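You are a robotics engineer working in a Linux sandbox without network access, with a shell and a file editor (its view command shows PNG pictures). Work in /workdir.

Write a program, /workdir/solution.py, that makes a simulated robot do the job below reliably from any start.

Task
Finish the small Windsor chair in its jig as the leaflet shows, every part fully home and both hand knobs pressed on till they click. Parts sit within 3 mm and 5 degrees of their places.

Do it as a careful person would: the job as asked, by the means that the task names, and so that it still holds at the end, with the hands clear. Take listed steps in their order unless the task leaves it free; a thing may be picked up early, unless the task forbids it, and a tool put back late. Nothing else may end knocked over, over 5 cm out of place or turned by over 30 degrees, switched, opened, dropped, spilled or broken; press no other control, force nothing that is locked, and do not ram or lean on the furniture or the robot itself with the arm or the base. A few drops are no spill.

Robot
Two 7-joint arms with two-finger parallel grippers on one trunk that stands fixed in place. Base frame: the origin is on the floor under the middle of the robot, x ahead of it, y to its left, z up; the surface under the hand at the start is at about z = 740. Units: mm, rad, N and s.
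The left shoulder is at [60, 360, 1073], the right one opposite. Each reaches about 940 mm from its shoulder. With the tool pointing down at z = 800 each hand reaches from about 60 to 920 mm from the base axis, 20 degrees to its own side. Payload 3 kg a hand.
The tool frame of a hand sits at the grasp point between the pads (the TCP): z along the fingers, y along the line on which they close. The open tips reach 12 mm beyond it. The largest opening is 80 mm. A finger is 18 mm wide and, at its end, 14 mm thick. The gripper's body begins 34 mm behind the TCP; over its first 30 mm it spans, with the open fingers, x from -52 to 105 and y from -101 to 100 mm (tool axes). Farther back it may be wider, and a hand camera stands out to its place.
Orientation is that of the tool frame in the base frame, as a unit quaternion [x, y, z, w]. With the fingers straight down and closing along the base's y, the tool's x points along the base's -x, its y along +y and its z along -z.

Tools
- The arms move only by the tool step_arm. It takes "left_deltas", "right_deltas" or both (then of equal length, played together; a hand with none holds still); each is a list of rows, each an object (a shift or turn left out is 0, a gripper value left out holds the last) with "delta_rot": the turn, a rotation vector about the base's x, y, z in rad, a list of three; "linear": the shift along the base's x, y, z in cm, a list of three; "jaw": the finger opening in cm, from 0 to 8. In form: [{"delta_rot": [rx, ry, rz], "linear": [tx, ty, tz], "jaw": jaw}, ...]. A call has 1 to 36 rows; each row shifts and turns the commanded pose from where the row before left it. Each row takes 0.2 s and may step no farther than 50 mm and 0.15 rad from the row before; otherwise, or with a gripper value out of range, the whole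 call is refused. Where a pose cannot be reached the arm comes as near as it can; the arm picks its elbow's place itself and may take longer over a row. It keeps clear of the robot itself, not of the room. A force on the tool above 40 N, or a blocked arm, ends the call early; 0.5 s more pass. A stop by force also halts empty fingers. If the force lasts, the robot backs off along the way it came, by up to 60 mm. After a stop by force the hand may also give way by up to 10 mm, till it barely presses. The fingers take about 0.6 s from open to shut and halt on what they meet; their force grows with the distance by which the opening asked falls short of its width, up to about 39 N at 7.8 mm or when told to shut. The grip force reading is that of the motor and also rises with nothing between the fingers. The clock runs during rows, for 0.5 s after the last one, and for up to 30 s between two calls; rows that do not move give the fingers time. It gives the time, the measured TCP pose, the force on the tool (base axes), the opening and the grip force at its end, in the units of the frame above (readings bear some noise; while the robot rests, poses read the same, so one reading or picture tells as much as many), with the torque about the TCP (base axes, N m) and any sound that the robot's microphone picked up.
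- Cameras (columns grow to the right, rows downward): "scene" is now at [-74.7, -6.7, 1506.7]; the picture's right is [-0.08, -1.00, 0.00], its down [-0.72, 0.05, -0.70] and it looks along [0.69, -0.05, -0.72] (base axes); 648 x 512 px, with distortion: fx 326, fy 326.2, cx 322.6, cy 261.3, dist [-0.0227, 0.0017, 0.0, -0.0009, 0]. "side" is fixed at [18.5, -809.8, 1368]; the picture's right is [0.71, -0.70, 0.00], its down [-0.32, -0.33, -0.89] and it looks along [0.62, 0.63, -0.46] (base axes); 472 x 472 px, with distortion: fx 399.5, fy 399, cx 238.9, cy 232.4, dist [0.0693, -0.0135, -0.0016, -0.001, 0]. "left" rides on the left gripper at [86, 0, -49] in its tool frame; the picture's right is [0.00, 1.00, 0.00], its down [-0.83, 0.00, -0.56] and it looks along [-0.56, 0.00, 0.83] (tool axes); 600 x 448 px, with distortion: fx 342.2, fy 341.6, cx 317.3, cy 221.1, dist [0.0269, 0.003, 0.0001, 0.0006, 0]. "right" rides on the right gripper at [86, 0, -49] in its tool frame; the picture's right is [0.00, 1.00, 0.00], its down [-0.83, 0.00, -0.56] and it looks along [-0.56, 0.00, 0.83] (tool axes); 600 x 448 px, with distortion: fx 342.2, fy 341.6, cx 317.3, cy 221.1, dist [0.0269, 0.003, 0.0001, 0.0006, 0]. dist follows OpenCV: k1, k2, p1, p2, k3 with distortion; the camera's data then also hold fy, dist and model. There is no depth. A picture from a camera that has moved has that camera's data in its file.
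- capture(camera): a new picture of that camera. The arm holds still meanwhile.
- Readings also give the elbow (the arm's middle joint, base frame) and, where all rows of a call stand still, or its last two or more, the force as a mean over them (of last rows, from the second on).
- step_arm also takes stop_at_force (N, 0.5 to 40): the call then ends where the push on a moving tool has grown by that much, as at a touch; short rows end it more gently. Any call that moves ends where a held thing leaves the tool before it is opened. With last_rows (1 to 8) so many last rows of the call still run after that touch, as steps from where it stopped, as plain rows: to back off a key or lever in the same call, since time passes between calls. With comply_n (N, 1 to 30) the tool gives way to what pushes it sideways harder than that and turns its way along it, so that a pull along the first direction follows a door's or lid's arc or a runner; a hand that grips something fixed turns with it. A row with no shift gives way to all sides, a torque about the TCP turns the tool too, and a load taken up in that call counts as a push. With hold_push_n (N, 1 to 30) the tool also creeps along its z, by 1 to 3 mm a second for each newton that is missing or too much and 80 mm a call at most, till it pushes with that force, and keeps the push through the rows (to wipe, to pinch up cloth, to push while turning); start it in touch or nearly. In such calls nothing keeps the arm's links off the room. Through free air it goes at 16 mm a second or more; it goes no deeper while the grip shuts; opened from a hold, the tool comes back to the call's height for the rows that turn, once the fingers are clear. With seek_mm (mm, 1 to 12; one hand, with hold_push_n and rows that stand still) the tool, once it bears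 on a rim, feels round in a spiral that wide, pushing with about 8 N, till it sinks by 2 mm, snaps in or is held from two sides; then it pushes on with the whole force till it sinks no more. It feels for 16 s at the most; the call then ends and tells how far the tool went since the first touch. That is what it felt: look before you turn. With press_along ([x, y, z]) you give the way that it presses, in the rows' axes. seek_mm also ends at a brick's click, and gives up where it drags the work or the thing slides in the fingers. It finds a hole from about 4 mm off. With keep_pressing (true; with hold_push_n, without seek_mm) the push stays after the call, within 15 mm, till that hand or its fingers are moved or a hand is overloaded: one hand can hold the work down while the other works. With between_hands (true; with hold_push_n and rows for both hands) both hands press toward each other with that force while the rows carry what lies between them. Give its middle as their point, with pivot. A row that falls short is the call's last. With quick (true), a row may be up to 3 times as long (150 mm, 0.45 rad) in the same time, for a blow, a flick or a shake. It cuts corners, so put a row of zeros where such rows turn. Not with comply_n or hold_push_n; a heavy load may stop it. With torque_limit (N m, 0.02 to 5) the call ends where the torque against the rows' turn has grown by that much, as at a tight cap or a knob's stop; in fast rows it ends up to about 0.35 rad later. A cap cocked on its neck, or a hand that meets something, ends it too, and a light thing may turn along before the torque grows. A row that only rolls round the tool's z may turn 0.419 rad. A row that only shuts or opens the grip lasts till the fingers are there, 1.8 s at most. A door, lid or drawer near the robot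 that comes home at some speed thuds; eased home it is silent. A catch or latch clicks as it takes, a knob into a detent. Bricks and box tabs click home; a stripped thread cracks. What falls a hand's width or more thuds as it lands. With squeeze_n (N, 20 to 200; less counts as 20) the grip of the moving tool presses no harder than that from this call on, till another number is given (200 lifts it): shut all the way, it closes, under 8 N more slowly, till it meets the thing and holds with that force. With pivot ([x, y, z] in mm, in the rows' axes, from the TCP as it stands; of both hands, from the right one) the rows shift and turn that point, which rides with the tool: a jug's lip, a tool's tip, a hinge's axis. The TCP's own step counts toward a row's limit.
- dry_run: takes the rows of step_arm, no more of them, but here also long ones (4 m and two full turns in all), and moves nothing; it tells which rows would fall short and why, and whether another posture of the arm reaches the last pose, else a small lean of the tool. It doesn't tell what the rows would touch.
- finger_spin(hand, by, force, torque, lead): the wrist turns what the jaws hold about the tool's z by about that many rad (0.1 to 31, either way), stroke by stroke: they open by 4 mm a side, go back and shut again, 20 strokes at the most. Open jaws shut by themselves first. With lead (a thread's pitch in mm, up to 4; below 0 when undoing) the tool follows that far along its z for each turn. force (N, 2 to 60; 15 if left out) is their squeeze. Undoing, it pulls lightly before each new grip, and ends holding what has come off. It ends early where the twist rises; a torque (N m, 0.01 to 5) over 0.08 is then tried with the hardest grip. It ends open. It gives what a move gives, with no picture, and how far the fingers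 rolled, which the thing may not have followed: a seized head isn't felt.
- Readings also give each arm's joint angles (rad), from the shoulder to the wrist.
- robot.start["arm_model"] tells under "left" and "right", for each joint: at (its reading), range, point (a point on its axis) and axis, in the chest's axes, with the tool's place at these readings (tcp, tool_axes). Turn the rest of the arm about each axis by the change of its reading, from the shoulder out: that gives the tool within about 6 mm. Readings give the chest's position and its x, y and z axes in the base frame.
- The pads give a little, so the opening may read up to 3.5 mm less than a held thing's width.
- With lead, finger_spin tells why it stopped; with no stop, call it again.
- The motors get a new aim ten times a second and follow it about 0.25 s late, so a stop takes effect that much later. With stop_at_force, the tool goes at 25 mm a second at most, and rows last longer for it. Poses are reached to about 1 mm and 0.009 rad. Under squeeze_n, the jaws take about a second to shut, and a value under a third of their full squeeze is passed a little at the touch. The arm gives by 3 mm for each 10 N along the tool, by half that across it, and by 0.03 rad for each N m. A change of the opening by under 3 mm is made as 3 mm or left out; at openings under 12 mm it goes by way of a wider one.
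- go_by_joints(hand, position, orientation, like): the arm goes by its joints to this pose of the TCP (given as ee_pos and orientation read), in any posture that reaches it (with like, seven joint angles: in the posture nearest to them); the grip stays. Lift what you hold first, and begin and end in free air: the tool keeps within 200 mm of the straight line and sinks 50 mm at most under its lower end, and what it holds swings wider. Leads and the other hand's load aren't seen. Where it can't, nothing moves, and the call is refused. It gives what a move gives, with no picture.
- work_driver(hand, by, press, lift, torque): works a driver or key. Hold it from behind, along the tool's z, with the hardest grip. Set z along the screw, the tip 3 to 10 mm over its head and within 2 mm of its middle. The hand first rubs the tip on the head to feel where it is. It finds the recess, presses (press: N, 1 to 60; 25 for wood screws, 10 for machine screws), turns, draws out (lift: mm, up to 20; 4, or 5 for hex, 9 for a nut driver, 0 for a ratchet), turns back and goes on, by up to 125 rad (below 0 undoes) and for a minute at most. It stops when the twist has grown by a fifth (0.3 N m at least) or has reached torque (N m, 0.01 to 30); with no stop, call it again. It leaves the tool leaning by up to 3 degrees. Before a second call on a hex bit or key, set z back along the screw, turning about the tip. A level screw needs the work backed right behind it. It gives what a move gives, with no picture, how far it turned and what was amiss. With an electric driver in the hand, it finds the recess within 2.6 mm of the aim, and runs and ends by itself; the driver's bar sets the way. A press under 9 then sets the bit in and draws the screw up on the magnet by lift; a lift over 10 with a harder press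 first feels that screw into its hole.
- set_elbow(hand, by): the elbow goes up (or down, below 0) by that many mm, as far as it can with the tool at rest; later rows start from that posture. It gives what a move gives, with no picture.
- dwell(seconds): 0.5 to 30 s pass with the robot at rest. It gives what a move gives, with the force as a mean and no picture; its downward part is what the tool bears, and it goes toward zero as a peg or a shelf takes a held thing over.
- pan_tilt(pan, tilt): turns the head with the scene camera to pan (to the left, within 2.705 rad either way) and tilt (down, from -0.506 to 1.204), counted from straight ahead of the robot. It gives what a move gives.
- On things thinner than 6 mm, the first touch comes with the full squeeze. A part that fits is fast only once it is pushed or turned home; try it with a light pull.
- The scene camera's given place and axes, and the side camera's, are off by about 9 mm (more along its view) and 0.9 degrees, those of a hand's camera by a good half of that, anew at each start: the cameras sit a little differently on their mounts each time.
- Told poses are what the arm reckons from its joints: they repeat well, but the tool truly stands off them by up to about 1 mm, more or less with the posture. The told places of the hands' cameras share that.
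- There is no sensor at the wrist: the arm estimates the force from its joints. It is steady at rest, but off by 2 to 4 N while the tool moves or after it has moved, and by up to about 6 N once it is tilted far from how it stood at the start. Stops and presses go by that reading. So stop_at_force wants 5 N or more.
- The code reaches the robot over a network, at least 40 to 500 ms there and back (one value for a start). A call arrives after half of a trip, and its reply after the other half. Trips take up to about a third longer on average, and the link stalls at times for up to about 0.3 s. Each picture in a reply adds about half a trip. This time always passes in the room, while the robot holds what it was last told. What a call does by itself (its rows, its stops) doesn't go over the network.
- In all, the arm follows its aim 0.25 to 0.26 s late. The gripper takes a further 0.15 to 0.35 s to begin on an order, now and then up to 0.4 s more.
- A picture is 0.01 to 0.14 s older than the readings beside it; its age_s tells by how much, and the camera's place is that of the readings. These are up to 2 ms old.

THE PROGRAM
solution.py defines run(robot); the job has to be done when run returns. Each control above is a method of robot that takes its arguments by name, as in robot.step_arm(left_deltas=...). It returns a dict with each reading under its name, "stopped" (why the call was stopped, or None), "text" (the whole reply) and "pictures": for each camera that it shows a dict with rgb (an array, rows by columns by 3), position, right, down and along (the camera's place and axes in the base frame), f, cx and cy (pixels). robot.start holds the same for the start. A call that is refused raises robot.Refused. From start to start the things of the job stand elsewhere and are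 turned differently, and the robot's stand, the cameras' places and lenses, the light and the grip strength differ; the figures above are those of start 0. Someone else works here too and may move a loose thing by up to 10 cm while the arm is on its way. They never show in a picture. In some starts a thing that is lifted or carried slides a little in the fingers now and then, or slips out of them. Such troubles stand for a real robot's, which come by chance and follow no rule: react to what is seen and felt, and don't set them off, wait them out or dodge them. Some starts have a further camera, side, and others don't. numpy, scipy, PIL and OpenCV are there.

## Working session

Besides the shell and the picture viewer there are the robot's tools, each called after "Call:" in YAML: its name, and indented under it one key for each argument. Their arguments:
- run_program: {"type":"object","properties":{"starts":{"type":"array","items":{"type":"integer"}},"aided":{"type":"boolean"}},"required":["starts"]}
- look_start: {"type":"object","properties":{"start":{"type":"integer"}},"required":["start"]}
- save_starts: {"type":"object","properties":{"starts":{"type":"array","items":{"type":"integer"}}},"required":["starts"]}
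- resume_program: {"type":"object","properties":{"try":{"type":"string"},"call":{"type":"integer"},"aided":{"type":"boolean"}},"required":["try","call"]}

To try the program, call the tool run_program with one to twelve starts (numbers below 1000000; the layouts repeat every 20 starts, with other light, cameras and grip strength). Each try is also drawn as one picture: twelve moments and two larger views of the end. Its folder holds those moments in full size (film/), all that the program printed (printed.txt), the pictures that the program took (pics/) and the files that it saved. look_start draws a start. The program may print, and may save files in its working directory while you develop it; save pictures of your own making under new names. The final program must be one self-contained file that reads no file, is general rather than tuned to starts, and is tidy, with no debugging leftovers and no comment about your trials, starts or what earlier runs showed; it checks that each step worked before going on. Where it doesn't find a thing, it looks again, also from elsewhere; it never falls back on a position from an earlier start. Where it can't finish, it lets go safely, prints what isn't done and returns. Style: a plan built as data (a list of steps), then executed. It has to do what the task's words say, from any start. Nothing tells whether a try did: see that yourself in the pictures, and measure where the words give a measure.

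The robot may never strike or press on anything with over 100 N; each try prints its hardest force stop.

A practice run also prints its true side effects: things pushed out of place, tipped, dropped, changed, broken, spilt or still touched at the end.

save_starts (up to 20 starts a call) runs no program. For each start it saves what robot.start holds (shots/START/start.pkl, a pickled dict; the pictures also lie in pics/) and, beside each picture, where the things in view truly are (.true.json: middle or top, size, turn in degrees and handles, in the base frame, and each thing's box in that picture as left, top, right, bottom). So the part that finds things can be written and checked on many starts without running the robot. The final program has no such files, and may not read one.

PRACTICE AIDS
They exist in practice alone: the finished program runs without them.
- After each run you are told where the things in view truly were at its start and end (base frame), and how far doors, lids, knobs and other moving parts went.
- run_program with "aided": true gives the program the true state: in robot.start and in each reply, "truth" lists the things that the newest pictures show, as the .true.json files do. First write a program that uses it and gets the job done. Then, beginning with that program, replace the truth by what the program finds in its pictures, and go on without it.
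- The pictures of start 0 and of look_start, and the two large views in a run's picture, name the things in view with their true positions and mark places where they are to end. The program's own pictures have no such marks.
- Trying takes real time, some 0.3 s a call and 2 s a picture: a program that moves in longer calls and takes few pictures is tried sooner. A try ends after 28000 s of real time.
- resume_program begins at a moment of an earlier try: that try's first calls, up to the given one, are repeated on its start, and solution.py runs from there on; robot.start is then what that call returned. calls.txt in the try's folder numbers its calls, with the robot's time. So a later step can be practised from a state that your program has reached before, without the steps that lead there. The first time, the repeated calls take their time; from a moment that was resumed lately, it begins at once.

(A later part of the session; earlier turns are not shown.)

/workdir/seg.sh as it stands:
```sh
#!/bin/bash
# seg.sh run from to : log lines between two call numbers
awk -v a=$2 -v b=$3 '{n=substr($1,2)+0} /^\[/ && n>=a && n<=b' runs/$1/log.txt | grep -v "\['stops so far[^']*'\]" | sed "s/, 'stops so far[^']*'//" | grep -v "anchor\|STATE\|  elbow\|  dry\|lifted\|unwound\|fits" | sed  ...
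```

```bash
cd /workdir && ./seg.sh 033_start281 468 540 200 | head -30; grep -n "inspect wedge" runs/033_start281/log.txt | head -12 | cut -c1-150; echo; ./seg.sh 033_start284 451 620 170 | grep -v "inspect short\|inspect arm" | head -40
```

```text
[468 894s] == wedge 3 of 4 left cost 1.72 tilt 20 [ 0. 0. 30.] az -28 0 
[474 902s] before grip 0.27 [-0.89 -1.54 -0.05] p474
[474 902s] RETRY wedge 3 of 4 the wedge isn't where it was
[482 916s] seek [(0.89, [-138, 334, -135], -4), (0.69, [-139, 321, -135], -4), (0.67, [-138, 345, -135], -4)]
[493 934s] inspect wedge 0.34 [-137. 354. -130.] yaw -14.8 lean [-0. 0.] [-0.07 0.08 -0. ] ['p489', 'p493']
[493 934s] inspect wedge 0.44 [-131.6 398. -130. ] yaw -17.6 lean [-0. 0.] [2.38 4.2 0. ] ['p489', 'p493']
[493 934s] RETRY wedge 3 of 4 the wedge isn't where it was
[503 949s] seek [(0.85, [-138, 334, -135], -4), (0.66, [-139, 323, -135], -4), (0.63, [-138, 345, -135], -4)]
[512 964s] inspect wedge 0.50 [-135.3 353.8 -130. ] yaw -2.9 lean [-0. -0.] [1.7 0.02 0. ] ['p508', 'p512']
[512 964s] inspect wedge 0.52 [-133.4 397.3 -130. ] yaw -12.2 lean [-0. -0.] [0.77 3.63 0. ] ['p508', 'p512']
[512 964s] RETRY wedge 3 of 4 the wedge isn't where it was
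[522 979s] seek [(0.84, [-139, 334, -135], -4), (0.64, [-140, 318, -135], -4), (0.63, [-136, 367, -135], -4)]
[532 995s] inspect wedge 0.41 [-136.8 354.2 -130. ] yaw -13.1 lean [-0. 0.] [0.28 0.69 0. ] ['p527', 'p532']
[532 995s] inspect wedge 0.46 [-131.6 398. -130. ] yaw -16.5 lean [-0. 0.] [2.58 4.55 0. ] ['p527', 'p532']
[532 995s] RETRY wedge 3 of 4 the wedge isn't where it was
17:[91 120s cpu16] inspect wedge 0.95 [ -92.6  380.3 -130. ] yaw 152.5 lean [0. 0.] [ 0.02 -0.23 -0.  ] ['p088', 'p091']
18:[91 120s cpu16] inspect wedge 0.94 [-111.3  345.2 -130. ] yaw 152.4 lean [0. 0.] [ 0.19 -0.08 -0.  ] ['p088', 'p091']
19:[91 120s cpu16] inspect wedge 0.90 [-130.   310.1 -130. ] yaw 151.8 lean [0. 0.] [ 0.29  0.1  -0.  ] ['p088', 'p091']
20:[91 120s cpu16] inspect wedge 0.94 [-148.8  274.7 -130. ] yaw 151.6 lean [0. 0.] [ 0.27  0.05 -0.  ] ['p088', 'p091']
50:[164 239s cpu37] inspect wedge 0.98 [-156.4  292.3 -117.1] yaw 8.9 lean [56.5  8.9] [-0.12  0.06  0.  ] ['p158', 'p161', 'p164']
63:[201 328s cpu65] inspect wedge 0.94 [-136.   155.4 -135.5] yaw 65.9 lean [ 0.  57.1] [ 7.94 -4.2  -1.38] ['p195', 'p198', 'p201']
72:[235 406s cpu90] inspect wedge 0.85 [-140.2  160.2 -134.1] yaw 74.0 lean [15.8 55. ] [3.78 0.65 0.  ] ['p229', 'p232', 'p235']
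86:[279 501s cpu129] inspect wedge 0.85 [-140.3  160.3 -134.1] yaw 74.0 lean [15.8 55. ] [-0.27 -0.33 -0.  ] ['p272', 'p275', 'p279']
94:[313 574s cpu154] inspect wedge 0.64 [-130.3  148.4 -134.1] yaw 104.6 lean [-14.4  55.4] [ 13.68 -11.17   0.  ] ['p307', 'p310', 'p313']
102:[344 637s cpu173] inspect wedge 0.90 [ -96.3  166.5 -134.1] yaw 150.1 lean [-49.6  28.5] [-1.71  0.47  0.  ] ['p338', 'p341', 'p344']
120:[387 728s cpu204] inspect wedge 0.77 [-139.2  217.9 -134.1] yaw 150.5 lean [-49.8  28.2] [ 25.37 -14.28  -0.18] ['p381', 'p384', 'p387']
133:[426 806s cpu219] inspect wedge 0.90 [-142.6  159.2 -134.1] yaw 59.9 lean [28.7 49.5] [ 1.31 -0.38  0.  ] ['p420', 'p423', 'p426']

[451 785s] DROPPED long spindle [ 92.62 274.71 136.48]
[452 786s] RETRY long spindle 3 of 5 the long spindle slipped out of the fingers
[461 798s] in slot? 0.10 [ 89.8 313. -129. ] yaw 3.2 lean [-0. -0.] [55. 0. 6.] ['p458', 'p461']
[470 807s] TRUTH [([88.3, 402.2, -39.7], -88.0, 0), ([88.2, 366.2, -39.7], -88.0, 6), ([94.2, 336.2, -34.7], -88.0, 16), ([99.8, -29.8, 71.3], 161.0, 0), ([84.8, -56.8, 7
[470 807s] FALLEN? 0.41 [ 91.27 331.82 -39.76] [ 97. 318.8 -127.6] yaw 3.6 lean [-3.8 8.4] ['p464', 'p467', 'p470']
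[479 824s] FALLEN close 0.97 [ 93.81 336.44 -35.82] [ 90.6 311.5 -121.2] yaw -11.5 lean [ 2. 16.1] ['p473', 'p476', 'p479']
[488 842s] inspect long spindle 0.98 [ 90.6 311.9 -120.9] yaw -12.3 lean [ 1.9 16. ] [-0. 0.35 0.33] ['p482', 'p485', 'p488']
[488 842s] == long spindle 3 of 5 left cost 3.13 tilt 50 [ 0. 0. 158.] az -52 -70 
[496 858s] before grip 0.98 [ 1.57 -1.61 -0.47] p496
[500 866s] gripped left [ 87.91 402.42 29.21] F [-0.1 -1.1 2.6] open 5.90
[506 873s] in hand 0.95 [103.5 0.7 25.3] yaw -70.2 lean [0.3 0.1] moved [-0.63 0.02 -0.73 -0.16 0.16 0. ] [0.88, 1.0, 1.0]
[511 883s] lowered -0.95 [-0.6 -1.7 5.7]
[512 885s] pushed 15 {} -1.15 [-0.69 -1.9 14.9 ] 5.90
[516 887s] set 0.95 [105.2 1.1 -18.8] yaw -70.0 lean [-0.1 -0.2] off [ 1.18 1.07 -0.83] [0.94, 0.98, 0.94]
[516 887s] == long spindle 4 of 5 left cost 3.75 tilt 40 [ 0. 0. 158.] az -11 -50 
[522 902s] before grip 0.27 [-0.85 0.41 0.07] p522
[522 902s] RETRY long spindle 4 of 5 the long spindle isn't where it was
[531 912s] seek [(0.66, [36, 312, -135], 2), (0.47, [48, 312, -135], 1), (0.41, [36, 296, -135], 2)]
[537 929s] inspect long spindle 0.36 [ 86.3 362.6 -129. ] yaw 1.5 lean [0. 0.] [-2.91 4.05 -0. ] ['p534', 'p537']
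[537 929s] RETRY long spindle 4 of 5 the long spindle isn't where it was
[543 936s] seek [(0.64, [36, 312, -135], 2), (0.46, [47, 312, -135], 1), (0.4, [36, 296, -135], 2)]
[549 951s] inspect long spindle 0.38 [ 86.6 362.6 -129. ] yaw 1.4 lean [ 0. -0.] [-2.57 4.02 0. ] ['p546', 'p549']
[549 951s] RETRY long spindle 4 of 5 the long spindle isn't where it was
[555 958s] seek [(0.65, [36, 312, -135], 2), (0.48, [47, 312, -135], 2), (0.42, [36, 298, -135], 2)]
[561 973s] inspect long spindle 0.37 [ 86.9 361.5 -129. ] yaw 1.8 lean [0. 0.] [-2.43 3.05 -0. ] ['p558', 'p561']
[561 973s] RETRY long spindle 4 of 5 the long spindle isn't where it was
[567 980s] seek [(0.65, [36, 312, -135], 2), (0.47, [47, 312, -135], 1), (0.42, [36, 293, -135], 2)]
[573 995s] inspect long spindle 0.38 [ 86. 361.7 -129. ] yaw 3.8 lean [0. 0.] [-3.13 3.05 0. ] ['p570', 'p573']
[573 995s] RETRY long spindle 4 of 5 the long spindle isn't where it was
[579 1002s] seek [(0.65, [36, 312, -135], 2), (0.46, [48, 312, -135], 2), (0.42, [36, 299, -135], 2)]
[585 1018s] inspect long spindle 0.40 [ 87. 361.3 -129. ] yaw -0.1 lean [0. 0.] [-2.27 2.75 0. ] ['p582', 'p585']
[585 1018s] RETRY long spindle 4 of 5 the long spindle isn't where it was
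[591 1025s] seek [(0.64, [36, 312, -135], 2), (0.47, [48, 312, -135], 1), (0.42, [36, 298, -135], 2)]
[597 1040s] inspect long spindle 0.37 [ 87. 362.2 -129. ] yaw 3.8 lean [0. 0.] [-2.25 3.61 0. ] ['p594', 'p597']
[597 1040s] RETRY long spindle 4 of 5 the long spindle isn't where it was
[603 1047s] seek [(0.65, [36, 312, -135], 2), (0.46, [48, 312, -135], 1), (0.41, [36, 295, -135], 2)]
[609 1063s] inspect long spindle 0.36 [ 86.9 362. -129. ] yaw 1.4 lean [ 0. -0.] [-2.33 3.35 0. ] ['p606', 'p609']
[609 1063s] RETRY long spindle 4 of 5 the long spindle isn't where it was
[615 1070s] seek [(0.65, [35, 312, -135], 2), (0.46, [47, 312, -135], 1), (0.41, [34, 345, -135], 1)]
```

```bash
cd /workdir; ls; wc -l src/*.py; cat mk.sh; cat ed.py
```

```text
ba0.pkl
ba0.py
base.py
bench.pkl
bench.py
bench2.py
bench3.py
bench_old.pkl
chairs.pkl
crop.py
dev.py
drops.py
ed.py
feas.py
feat.py
final.py
final_run.py
hook.py
last.sh
m1.py
m2.py
m3.py
m4.py
m5.py
mk.sh
mkbench.py
mont.py
pics
plan_all.py
res.sh
runs
seg.sh
shots
sol_031.py
solution.py
src
src_017
src_019
src_022
src_024
src_026
src_028
src_030
src_032
src_old
start0
stats.py
t.py
t1.py
t2.py
tab.sh
tr.py
v
vis.py
x1.py
x2.py
x3.py
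x4.py
x5.py
x6.py
x7.py
x8.py
xr.py
xs.py
   189 src/a_geom.py
   225 src/b_kit.py
   269 src/c_vision.py
   336 src/d_arm.py
    28 src/e_cal.py
   222 src/f_plan.py
   405 src/g_shop.py
   457 src/h_job.py
    72 src/z_dbg.py
  2203 total
#!/bin/bash
cat /workdir/src/[a-y]_*.py /workdir/src/z_dbg.py $1 > /workdir/solution.py
def sub(f,a,b):
    s=open('/workdir/src/'+f).read(); assert s.count(a)==1,(f,a,s.count(a)); open('/workdir/src/'+f,'w').write(s.replace(a,b))
def cut(f,a,b,new):
    """replace from a up to (not including) b"""
    s=open('/workdir/src/'+f).read(); assert s.count(a)==1,(f,a,s.count(a)); i=s.index(a); j=s.index(b,i+1) if b else len(s)
    open('/workdir/src/'+f,'w').write(s[:i]+new+s[j:])
```

```bash
cd /workdir; cat src/g_shop.py
```

```text
# ---------------------------------------------------------------- the workshop

BENCH_HEIGHT = 740.0
BENCH_AREA, WORK_AREA = (-320, 300, -640, 480), (-320, 260, -480, 480)
# The heights on which a fallen part may rest: the bench, the jig's foot, the block, the rack, the seat.
FLOORS = (BENCH, BENCH + 9, BENCH + 17, BENCH + 22, 0)
ALL_ROUND, HALF_ROUND, OTHER_HALF = range(0, 360, 3), range(-90, 90, 3), range(90, 270, 3)
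PROPPED = (30, 30, 8, 0.08, 0.08, 0.3)

# Views as (azimuth from the shoulder's bearing, elevation, distance, aside), mirrored for the right hand.
SEAT_VIEWS = [(40, 56, 230, 0), (40, 56, 260, 100), (40, 56, 260, -100), (60, 45, 220, 0), (10, 30, 230, 0),
              (10, 85, 210, 0), (-30, 70, 200, 0), (-40, 35, 230, 0), (-85, 55, 220, 0)]
# Views as (x, y, azimuth, elevation, distance), likewise; each further list is for what the one before didn't show.
BENCH_VIEWS = [[(-110, 60, -20, 75, 400), (40, 260, 0, 75, 460), (0, 260, -70, 65, 440), (-60, 400, 0, 75, 440)],
               [(120, 120, -80, 70, 420), (-150, 250, 20, 80, 380), (-60, 100, -40, 45, 480), (100, 380, -20, 60, 440)]]


def round_about(point, reach):
    return point[0] - reach, point[0] + reach, point[1] - reach, point[1] + reach


def settled(kind, pose):
    """The poses in which a part that seems to be here could rest squarely on the nearest floor."""
    ahead = bearing(pose.R[:, 2]) if pose.lies else pose.yaw
    rests = [rest for rest in kind.rests if rest.lies == pose.lies or kind is KNOB]
    for flat in (level(0, 0, 0, ahead + yaw) * rest for rest in rests
                 for yaw in (range(0, 360, 45 if kind is KNOB else 180) if rest.lies else [0])):
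        x, y, z = pose(kind.shape.centre) - flat(kind.shape.centre)
        yield flat.shifted((x, y, min(FLOORS, key=lambda floor: abs(floor - z))))


def closest_fit(thing, views):
    """A part's pose, how well it shows and in which guise; it is taken to rest squarely unless it clearly leans."""
    guesses = [(0, thing.pose, PROPPED)] * (thing.kind is RAIL or thing.fallen or thing.holder is not None)
    if thing.kind is not RAIL:
        guesses += [(0.1, pose, FLAT) for pose in (settled(thing.kind, thing.pose) if thing.fallen else [thing.pose])]
    found = [(share + bonus, pose, share, shape) for (bonus, guess, freedom), reach, shape
             in product(guesses, (5, 11), thing.kind.guises if thing.fallen else [thing.shape])
             for pose, share in [fit(shape, guess, views, freedom, reach)]]
    if thing.fallen: note("  fits", [(round(f[0], 2), round(f[1].p[2], 1), round(f[1].lean)) for f in found[::2]])  #D
    return max(found, key=lambda f: f[0])[1:]


def holes_show(crest, views):
    """Whether the crest rail lies with its holes up."""
    spots = crest(BOW_CENTRE + BOW_RADIUS * heading(np.arange(-40.0, 41, 10)) + 30 * Z)
    light = np.mean([view.sample(view.rgb, view.project(spots)[None])[0].sum(1) for view in views], 0)
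    note("holes", light[::2] / np.median(light[1::2]))  #D
    return np.median(light[::2]) < 0.85 * np.median(light[1::2])


class Workshop:
    """Both hands and all that is known of the bench."""

    def __init__(self, robot):
        self.robot = robot
        readings = dict(robot.start)
        self.hands = [Hand(robot, side, readings) for side in ("left", "right")]
        self.things = [Thing(SEAT, Pose()), Thing(JIG, Pose())]
        self.top = self.worker = None
        self.earlier = []

    def other(self, hand):
        return self.hands[hand is self.hands[0]]

    def loose(self, kind):
        return [thing for thing in self.things if thing.kind is kind and not thing.home]

    def standing(self, *without):
        held = [hand.load.thing for hand in self.hands if hand.load]
        return [(t.shape, t.pose) for t in self.things if not (t.lost or t in without or t in held)]

    def room(self, hand, also=()):
        return Room(hand, self.standing() + self.other(hand).bulk + list(also))

    # ------------------------------------------------------------ getting about

    def clear_route(self, hand, goal, opening):
        """A way to the goal that keeps off the other arm even at its ends, if there is one."""
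        way, arm = self.room(hand).route(goal, opening), Room(hand, self.other(hand).bulk)
        least = min(8, arm.gap(hand.pose, opening) - 2)
        return way if way and all(arm.gap(pose, opening) > least for pose in hand.through(way, 20)) else None

    def find_way(self, hand, goal, opening, parking=()):
        """A clear way to the goal; while there is none, the given hands are sent to rest one after the other."""
        way = self.clear_route(hand, goal, opening)
        for parked in parking:
            if way is None:
                self.park(parked, insist=False)
                way = self.clear_route(hand, goal, opening)
        return way

    def travel(self, hand, goal, jaw=None, insist=True):
        """Takes a hand to the goal on a clear way; if it insists, room is made for that."""
        if hand.winding > (1.8 if hand.load else 1.3):
            self.park(hand)
        way = self.find_way(hand, goal, max(hand.opening, jaw or 0), [self.other(hand), hand] * insist)
        try:
            if way is None:
                raise Blocked(f"there is no clear way for the {hand.side} hand")
            hand.follow(way, jaw)
        except (Blocked, Bumped) as e:  #R         except (Blocked, Bumped):
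            note("  barred", hand.side, e, goal.p)  #D
            hand.failures.append(goal)
            raise

    def park(self, hand, insist=True):
        """Takes a hand to its place of rest; if it insists, the other one goes first where it is in the way."""
        goal = hand.base * hand.rest
        if not hand.pose.near(goal, 10):
            if way := self.find_way(hand, goal, hand.opening, [self.other(hand)] * insist):
                with suppress(Blocked):
                    hand.follow(way)
            else:
                note("  no way to park", hand.side)  #D
                hand.climb(goal.p[2])
        if hand.winding > 0.6 or not hand.pose.near(goal, 10):
            hand.unwind()

    def make_way(self, hand):
        """Sends the other hand aside if it was the one at work till now."""
        if self.worker is self.other(hand):
            self.park(self.worker)
        self.worker = hand

    def visit(self, hand, wish, sight, also=(), insist=True):
        """Takes a hand to a vantage, or to the next best if it can't get there."""
        for tries_left in range(4, -1, -1):
            pose = self.room(hand, also).vantage(*wish, sight)
            try:
                return hand.pose.near(pose, 5) or self.travel(hand, pose, 80, insist)
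            except Blocked:
                if not tries_left:
                    raise

    def look(self, hand):
        """A picture from where the hand is, without what the other hand hides."""
        other = self.other(hand)
        return keep(hand.look().behind([(other.shape, other.pose)], 4), hand)  #R         return hand.look().behind([(other.shape, other.pose)], 4)

    def look_at(self, hand, targets, azimuth, elevation, distance, aside=0.0, without=()):
        sight = Room(hand, [t for t in self.standing(*without) if t[0] is not UNEXPLORED] + [(DISCS, Pose(BENCH * Z))])
        self.visit(hand, (targets, azimuth, elevation, distance, aside), sight)
        return self.look(hand)

    def look_round(self, hand, wishes):
        views = [self.look_at(hand, (x, y * hand.sign, BENCH), azimuth * hand.sign, *rest, without=self.things)
                 for x, y, azimuth, *rest in wishes]
        self.park(hand)
        return views

    def bare(self, views, *without, ahead=0.0):
        """The views without what the known things hide, but for the given ones."""
        return [view.behind([t for t in self.standing(*without) if t[0] is not UNEXPLORED], ahead=ahead) for view in views]

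    def sunken(self, views, *without):
        """Likewise for a fallen part, whose outline still counts where it seems to dip a little into what it lies on."""
        parts = self.standing(*without, *(thing for thing in self.things if not thing.kind))
        return [view.behind(parts) for view in self.bare(views, *without, ahead=-4)]

    # ------------------------------------------------------------ finding things

    def find_seat(self):
        """Places the seat roughly from the head's camera, then finely from each hand's."""
        for hand in self.hands:
            hand.go(hand.rest)
        height = BENCH_HEIGHT - BENCH
        for pan in (None, 0.0, 0.35, -0.35):
            if pan is not None:
                self.hands[0].call("pan_tilt", pan=pan, tilt=0.75)
            view = View(self.hands[0].call("capture", camera="scene")["pictures"]["scene"])
            score, seat = search(SEAT.stencil(2, height) + DISCS.stencil(2, height), [view],
                                 (300, 850, -400, 400), range(-30, 31, 3))[0]
            note("seat", score, ps(seat))  #D
            if score > 0.45:
                break
        else:
            raise Trouble("the seat isn't to be seen")
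        for hand in self.hands:
            hand.base = seat.shifted(height * Z).inverse()
        self.things.append(Thing(UNEXPLORED, Pose()))

    def calibrate(self, hand):
        ahead = bearing(-hand.shoulder)
        views = [self.look_at(hand, (0, 0, 0), ahead + azimuth * hand.sign, *rest) for azimuth, *rest in SEAT_VIEWS]
        hand.mount, hand.base = calibrate(views)
        plain_wood = np.array(list(product((-20, 0, 20, 60), (-20, 0, 20), [0])))
        hand.seat_hues = np.median(np.concatenate([view.colours(plain_wood) for view in views]), 0)
        note("calibrated", ps(hand.base.inverse()), hand.mount.to(Pose()))  #D

    def seek(self, shape, views, stencil, yaws, rest=Pose(BENCH * Z), freedom=FLAT, area=BENCH_AREA):
        """Places where a shape may lie, as (how well it matches, pose), the likeliest first."""
        found = []
        for score, guess in search(stencil, views, area, yaws, count=5):
            pose, share = fit(shape, guess * rest, views, freedom)
            found.append((0.5 * (share + score), pose))
        found.sort(key=lambda f: -f[0])
        note("seek", [(round(s, 2), np.round(p.p).astype(int).tolist(), round(p.yaw)) for s, p in found[:3]])  #D
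        return found

    def seek_part(self, kind, views, area=BENCH_AREA):
        """Places where a part may stand upright on the bench."""
        height, freedom = (BENCH + 8, PROPPED) if kind is RAIL else (BENCH, FLAT)
        return self.seek(kind.shape, views, kind.shape.stencil(3, height), [0] if kind is KNOB else ALL_ROUND,
                         Pose(height * Z), freedom, area)

    def credence(self, kind, pose, views):
        """How far to believe a match: the place must be in sight, have the part's colour and not have matched before."""
        shown, shown_before = (exposure(kind.shape, pose, some) for some in (views, self.earlier))
        before = min(1, shown_before) * support(kind.shape, pose, self.earlier) * likeness(kind, pose, self.earlier)
        return min(1, 0.1 + 0.7 * shown) * min(1, 0.2 + likeness(kind, pose, views)) * min(1, 1.2 - before)

    def seek_fallen(self, kind, views, area):
        """Places where a fallen part may have come to rest, as (how well it matches, pose), the likeliest first."""
        area, found = np.clip(area, np.repeat(WORK_AREA[::2], 2), np.repeat(WORK_AREA[1::2], 2)), []
        props = cKDTree(np.concatenate([pose(shape.points) for shape, pose in self.standing()]))
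        for floor, shape, rest in product(FLOORS, kind.guises, kind.rests):
            for yaws in (HALF_ROUND, OTHER_HALF) if rest.lies or kind.spins is not ROUND else ([0],):
                for score, place in search(shape.rest_stencil(rest, floor), views, area, yaws, count=4, earlier=self.earlier):
                    guess = place * rest.shifted(floor * Z)
                    if floor < BENCH + 12 or props.query(guess(shape.points[::3]))[0].min() < 12:
                        pose, share = fit(shape, guess, views, FLAT if floor == BENCH else PROPPED)
                        if share > 0.35 and pose(shape.points)[:, 2].min() > BENCH - 3:
                            found.append(((0.35 * score + 0.65 * share) * self.credence(kind, pose, views), pose))
        return sorted(found, key=lambda f: -f[0])

    def seek_holder(self, shape, contents, views):
        """The likeliest place of a rack or block, judged by how well its parts show there too."""
        def filled(pose):
            return np.mean([fit(kind.shape, pose * slot, views, FLAT, 3)[1] for kind, slot in contents[::2]])

        places = [(match, pose * level(0, 0, 0, spin)) for (match, pose), spin
                  in product(self.seek(shape, views, shape.stencil(2, BENCH), HALF_ROUND)[:3], (0, 180))]
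        return max(((0.4 * match + 0.6 * filled(pose), pose) for match, pose in places), key=lambda f: f[0])

    def take_stock(self, views):
        """Notes the large things that the views show, each hiding its place from the next."""
        for kind in (RAIL, CREST):
            match, pose = self.seek_part(kind, self.bare(views, ahead=30))[0]
            note(kind.name, match)  #D
            if match < 0.6:
                raise Trouble(f"the {kind.name} isn't to be seen")
            self.things.append(Thing(kind.shape, pose, kind))
        for shape, contents in ((BLOCK, IN_BLOCK), (RACK, IN_RACK)):
            match, pose = self.seek_holder(shape, contents, self.bare(views, ahead=30))
            note(contents[0][0].name, match, ps(pose))  #D
            if match < 0.45:
                raise Trouble(f"the {contents[0][0].name}s aren't to be seen")
            holder = Thing(shape, pose)
            self.things += [holder] + [Thing(kind.shape, pose * slot, kind, holder, slot) for kind, slot in contents]
        foot = [(np.array([[0, 210, BENCH], [0, -210, BENCH]]), WHITE)]
        score, pose = search(foot, self.bare(views, ahead=30), (130, 400, -500, 400), range(-45, 46, 2))[0]
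        note("leaflet", score, ps(pose))  #D
        if score > 0.6:
            self.things.append(Thing(LEAFLET, pose.shifted(BENCH * Z)))
        for shape, lowest, yaws in ((OTHER_KIT, 1, HALF_ROUND), (REST, 2, ALL_ROUND)):
            plinth = Shape(shape.solids[:lowest], WALNUT)
            match, pose = self.seek(plinth, self.bare(views, ahead=30), plinth.stencil(2, BENCH), yaws)[0]
            if match > 0.3:
                self.things.append(Thing(shape, pose))
        for match, pose in self.seek_part(KNOB, self.bare(views, ahead=30)):
            if match > 0.6 and all(np.linalg.norm(pose.p - knob.pose.p) > 15 for knob in self.loose(KNOB)):
                self.things.append(Thing(KNOB.shape, level(*pose.p), KNOB))
        if len(self.loose(KNOB)) < 2:
            raise Trouble("the hand knobs aren't both to be seen")
        self.top = Delaunay(np.concatenate([pose(shape.points)[::5, :2] for shape, pose in self.standing()]))

    def survey(self):
        """Looks over the bench from both hands, and notes the parts and all else that stands there."""
        self.find_seat()
        known, views = self.things[:2], []
        for attempt, wishes in enumerate(BENCH_VIEWS):
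            for hand in self.hands:
                if attempt == 0:
                    self.calibrate(hand)
                views += self.look_round(hand, wishes)
            self.things = list(known)
            try:
                self.take_stock(views)
                self.earlier = self.sunken(views)
                return
            except Trouble as missing:
                self.things, trouble = known + [Thing(UNEXPLORED, Pose())], missing
        raise trouble

    def close_views(self, hand, things):
        """Pictures of things that stand together, from close by and from two sides."""
        points = np.concatenate([thing.points for thing in things])
        middle, size = (points.min(0) + points.max(0)) / 2, np.ptp(points, axis=0).max()
        ahead = bearing(middle - hand.shoulder)
        targets = middle + 0.3 * size * np.array([X, -X, Y, -Y])
        return [self.look_at(hand, targets, ahead + aside * hand.sign, elevation, 150 + 0.55 * size, without=things)
                for aside, elevation in [(35, 55), (-35, 55)] + [(0, 85)] * things[0].fallen]

    def inspect(self, hand, things):
        """Measures things that stand together."""
        views = self.close_views(hand, things)
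        for thing in things:
            clear = (self.sunken if thing.fallen else self.bare)(views, thing)
            pose, share, shape = closest_fit(thing, clear)
            note("inspect", thing.kind.name, share, ps(pose), pose.p - thing.pose.p, [v.tag for v in views])  #D
            if share > 0.5:
                thing.pose = unrolled(pose) if pose.lies and thing.kind.spins is ROUND else pose
                thing.shape, thing.measured = shape, True
                thing.upturned = thing.kind is CREST and thing.fallen and holes_show(pose, clear)

    def nearest_hand(self, thing):
        """The hand on a thing's side, with the other one sent aside."""
        hand = self.worker = self.hands[int(thing.points[:, 1].mean() < 0)]
        self.park(self.other(hand))
        return hand

    def lookouts(self, thing):
        """Yields ever more views, with the area that they cover: first of a thing's last place, then of the whole bench."""
        hand, spot = self.nearest_hand(thing), np.r_[thing.points[:, :2].mean(0), BENCH]
        views = [self.look_at(hand, spot, bearing(spot - hand.shoulder) + aside, elevation, 400)
                 for aside, elevation in [(35, 70), (-35, 70)] + [(0, 88)] * thing.fallen]
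        yield views, round_about(spot if thing.kind.side else thing.pose.p, 180)
        for wishes in BENCH_VIEWS:
            self.park(self.worker)
            for hand in self.hands:
                views += self.look_round(hand, wishes)
            yield views, round_about(spot, 300)

    def find_holder(self, thing, views, _):
        holder, group = thing.holder, [t for t in self.things if t.holder is thing.holder]
        contents = [(t.kind, t.slot) for t in group]
        match, pose = self.seek_holder(holder.shape, contents, self.bare(views, holder, *group, ahead=30))
        if match > 0.45:
            holder.pose = pose
            for t in group:
                t.pose, t.measured = pose * t.slot, False
        return match > 0.45

    def find_moved(self, thing, views, area):
        match, thing.pose = self.seek_part(thing.kind, self.bare(views), area)[0]
        return match > 0.6

    def make_out(self, thing, views):
        """How clearly a fallen part shows in close views of where it seems to be, and its pose there."""
        area = round_about(thing.pose(thing.shape.centre), 25 + 0.5 * np.ptp(thing.points, axis=0).max())
        guesses = []
        for _, pose in self.seek_fallen(thing.kind, views, area)[:8]:
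            guesses += [pose] * (not any(pose.near(other, 15) for other in guesses))
        return max(((share * self.credence(thing.kind, pose, views), pose) for guess in guesses[:3] + [thing.pose]
                    for pose, share, _ in [closest_fit(replace(thing, pose=guess), views)]), key=lambda f: f[0])

    def find_fallen(self, thing, views, area):
        """Goes to the likeliest places in turn, till the part shows there from close by; the wider the search, the less clearly."""
        places = [(match - 0.12 * (self.top.find_simplex(middle[:2]) < 0), middle, pose)
                  for match, pose in self.seek_fallen(thing.kind, self.sunken(views), area)
                  for middle in [pose(thing.shape.centre)]]
        note("TRUTH", truth(self.hands[0], thing.kind.name))  #D
        tried, best = [], (0, thing.pose)
        for match, middle, thing.pose in sorted(places, key=lambda f: -f[0]):
            if match < 0.36 or best[0] > 0.68 or len(tried) == 3 or any(np.linalg.norm(middle - other) < 40 for other in tried):
                continue
            tried.append(middle)
            note("FALLEN?", match, middle, ps(thing.pose), [v.tag for v in views])  #D
            close = self.sunken(self.close_views(self.nearest_hand(thing), [thing]))
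            share, pose = self.make_out(thing, close)
            note("FALLEN close", share, pose(thing.shape.centre), ps(pose), [v.tag for v in close])  #D
            best = max(best, (0.4 * match + 0.6 * share, pose), key=lambda f: f[0])
        match, thing.pose = best
        return match > np.interp(len(views), (3, 19), (0.6, 0.52))

    def find_in_slot(self, thing):
        """Looks whether a part that fell has dropped into a free slot of its holder; if not, it no longer has one."""
        holder, thing.holder = thing.holder, None
        taken = [t.slot for t in self.things if t.holder is holder]
        guesses = [replace(thing, pose=holder.pose * slot, holder=holder, slot=slot, fallen=False)
                   for _, slot in (IN_RACK if holder.shape is RACK else IN_BLOCK) if slot not in taken]
        views = self.bare(self.close_views(self.nearest_hand(holder), guesses))
        share, pose, slot = max(((share * self.credence(thing.kind, pose, views), pose, guess.slot) for guess in guesses
                                 for pose, share, _ in [closest_fit(guess, views)]), key=lambda f: f[0])
        note("in slot?", share, ps(pose), slot.p, [v.tag for v in views])  #D
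        if share > 0.65:
            thing.pose, thing.holder, thing.slot, thing.fallen = pose, holder, slot, False
        return share > 0.65

    def refind(self, thing):
        """Finds a part that isn't where it was, or the holder in which it stands."""
        if not (thing.fallen and thing.holder and self.find_in_slot(thing)):
            find = self.find_holder if thing.holder else self.find_fallen if thing.fallen else self.find_moved
            if not any(find(thing, *lookout) for lookout in self.lookouts(thing)):
                raise Hopeless(f"the {thing.kind.name} isn't to be seen anywhere")
        thing.lost = False

    def free_spots(self, thing, *shunned):
        """Poses in which a part may be laid on the bench, well away from the shunned things, as (cost, pose), the best first."""
        filled = self.standing(thing) + [(ball(70), Pose(t.points.mean(0))) for t in shunned]
        others = cKDTree(np.concatenate([pose(shape.points)[:, :2] for shape, pose in filled]))
        places = np.array(list(product(range(-260, 200, 25), range(-450, 451, 25))), float)
        spots = []
        for rest in (level(0, 0, BENCH, yaw) * rest for rest in thing.kind.rests if rest.lies or thing.kind.stands and rest.lean < 1
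                     for yaw in (range(0, 360, 30) if rest.lies or thing.kind.spins is not ROUND else [0])):
            middle = rest(thing.shape.points)[:, :2].mean(0)
            outlines = places[:, None] + (rest(thing.shape.points[::17])[:, :2] - middle)
            gaps = others.query(outlines, distance_upper_bound=60)[0].min(1).clip(0, 60)
            costs = np.linalg.norm(places - thing.points[:, :2].mean(0), axis=1) / 400 + (60 - gaps) / 30
            free = (gaps > 15) & (self.top.find_simplex(outlines) >= 0).all(1)
            spots += [(cost, rest.shifted(np.r_[place - middle, 0])) for cost, place in zip(costs[free], places[free])]
        return sorted(spots, key=lambda spot: spot[0])
```

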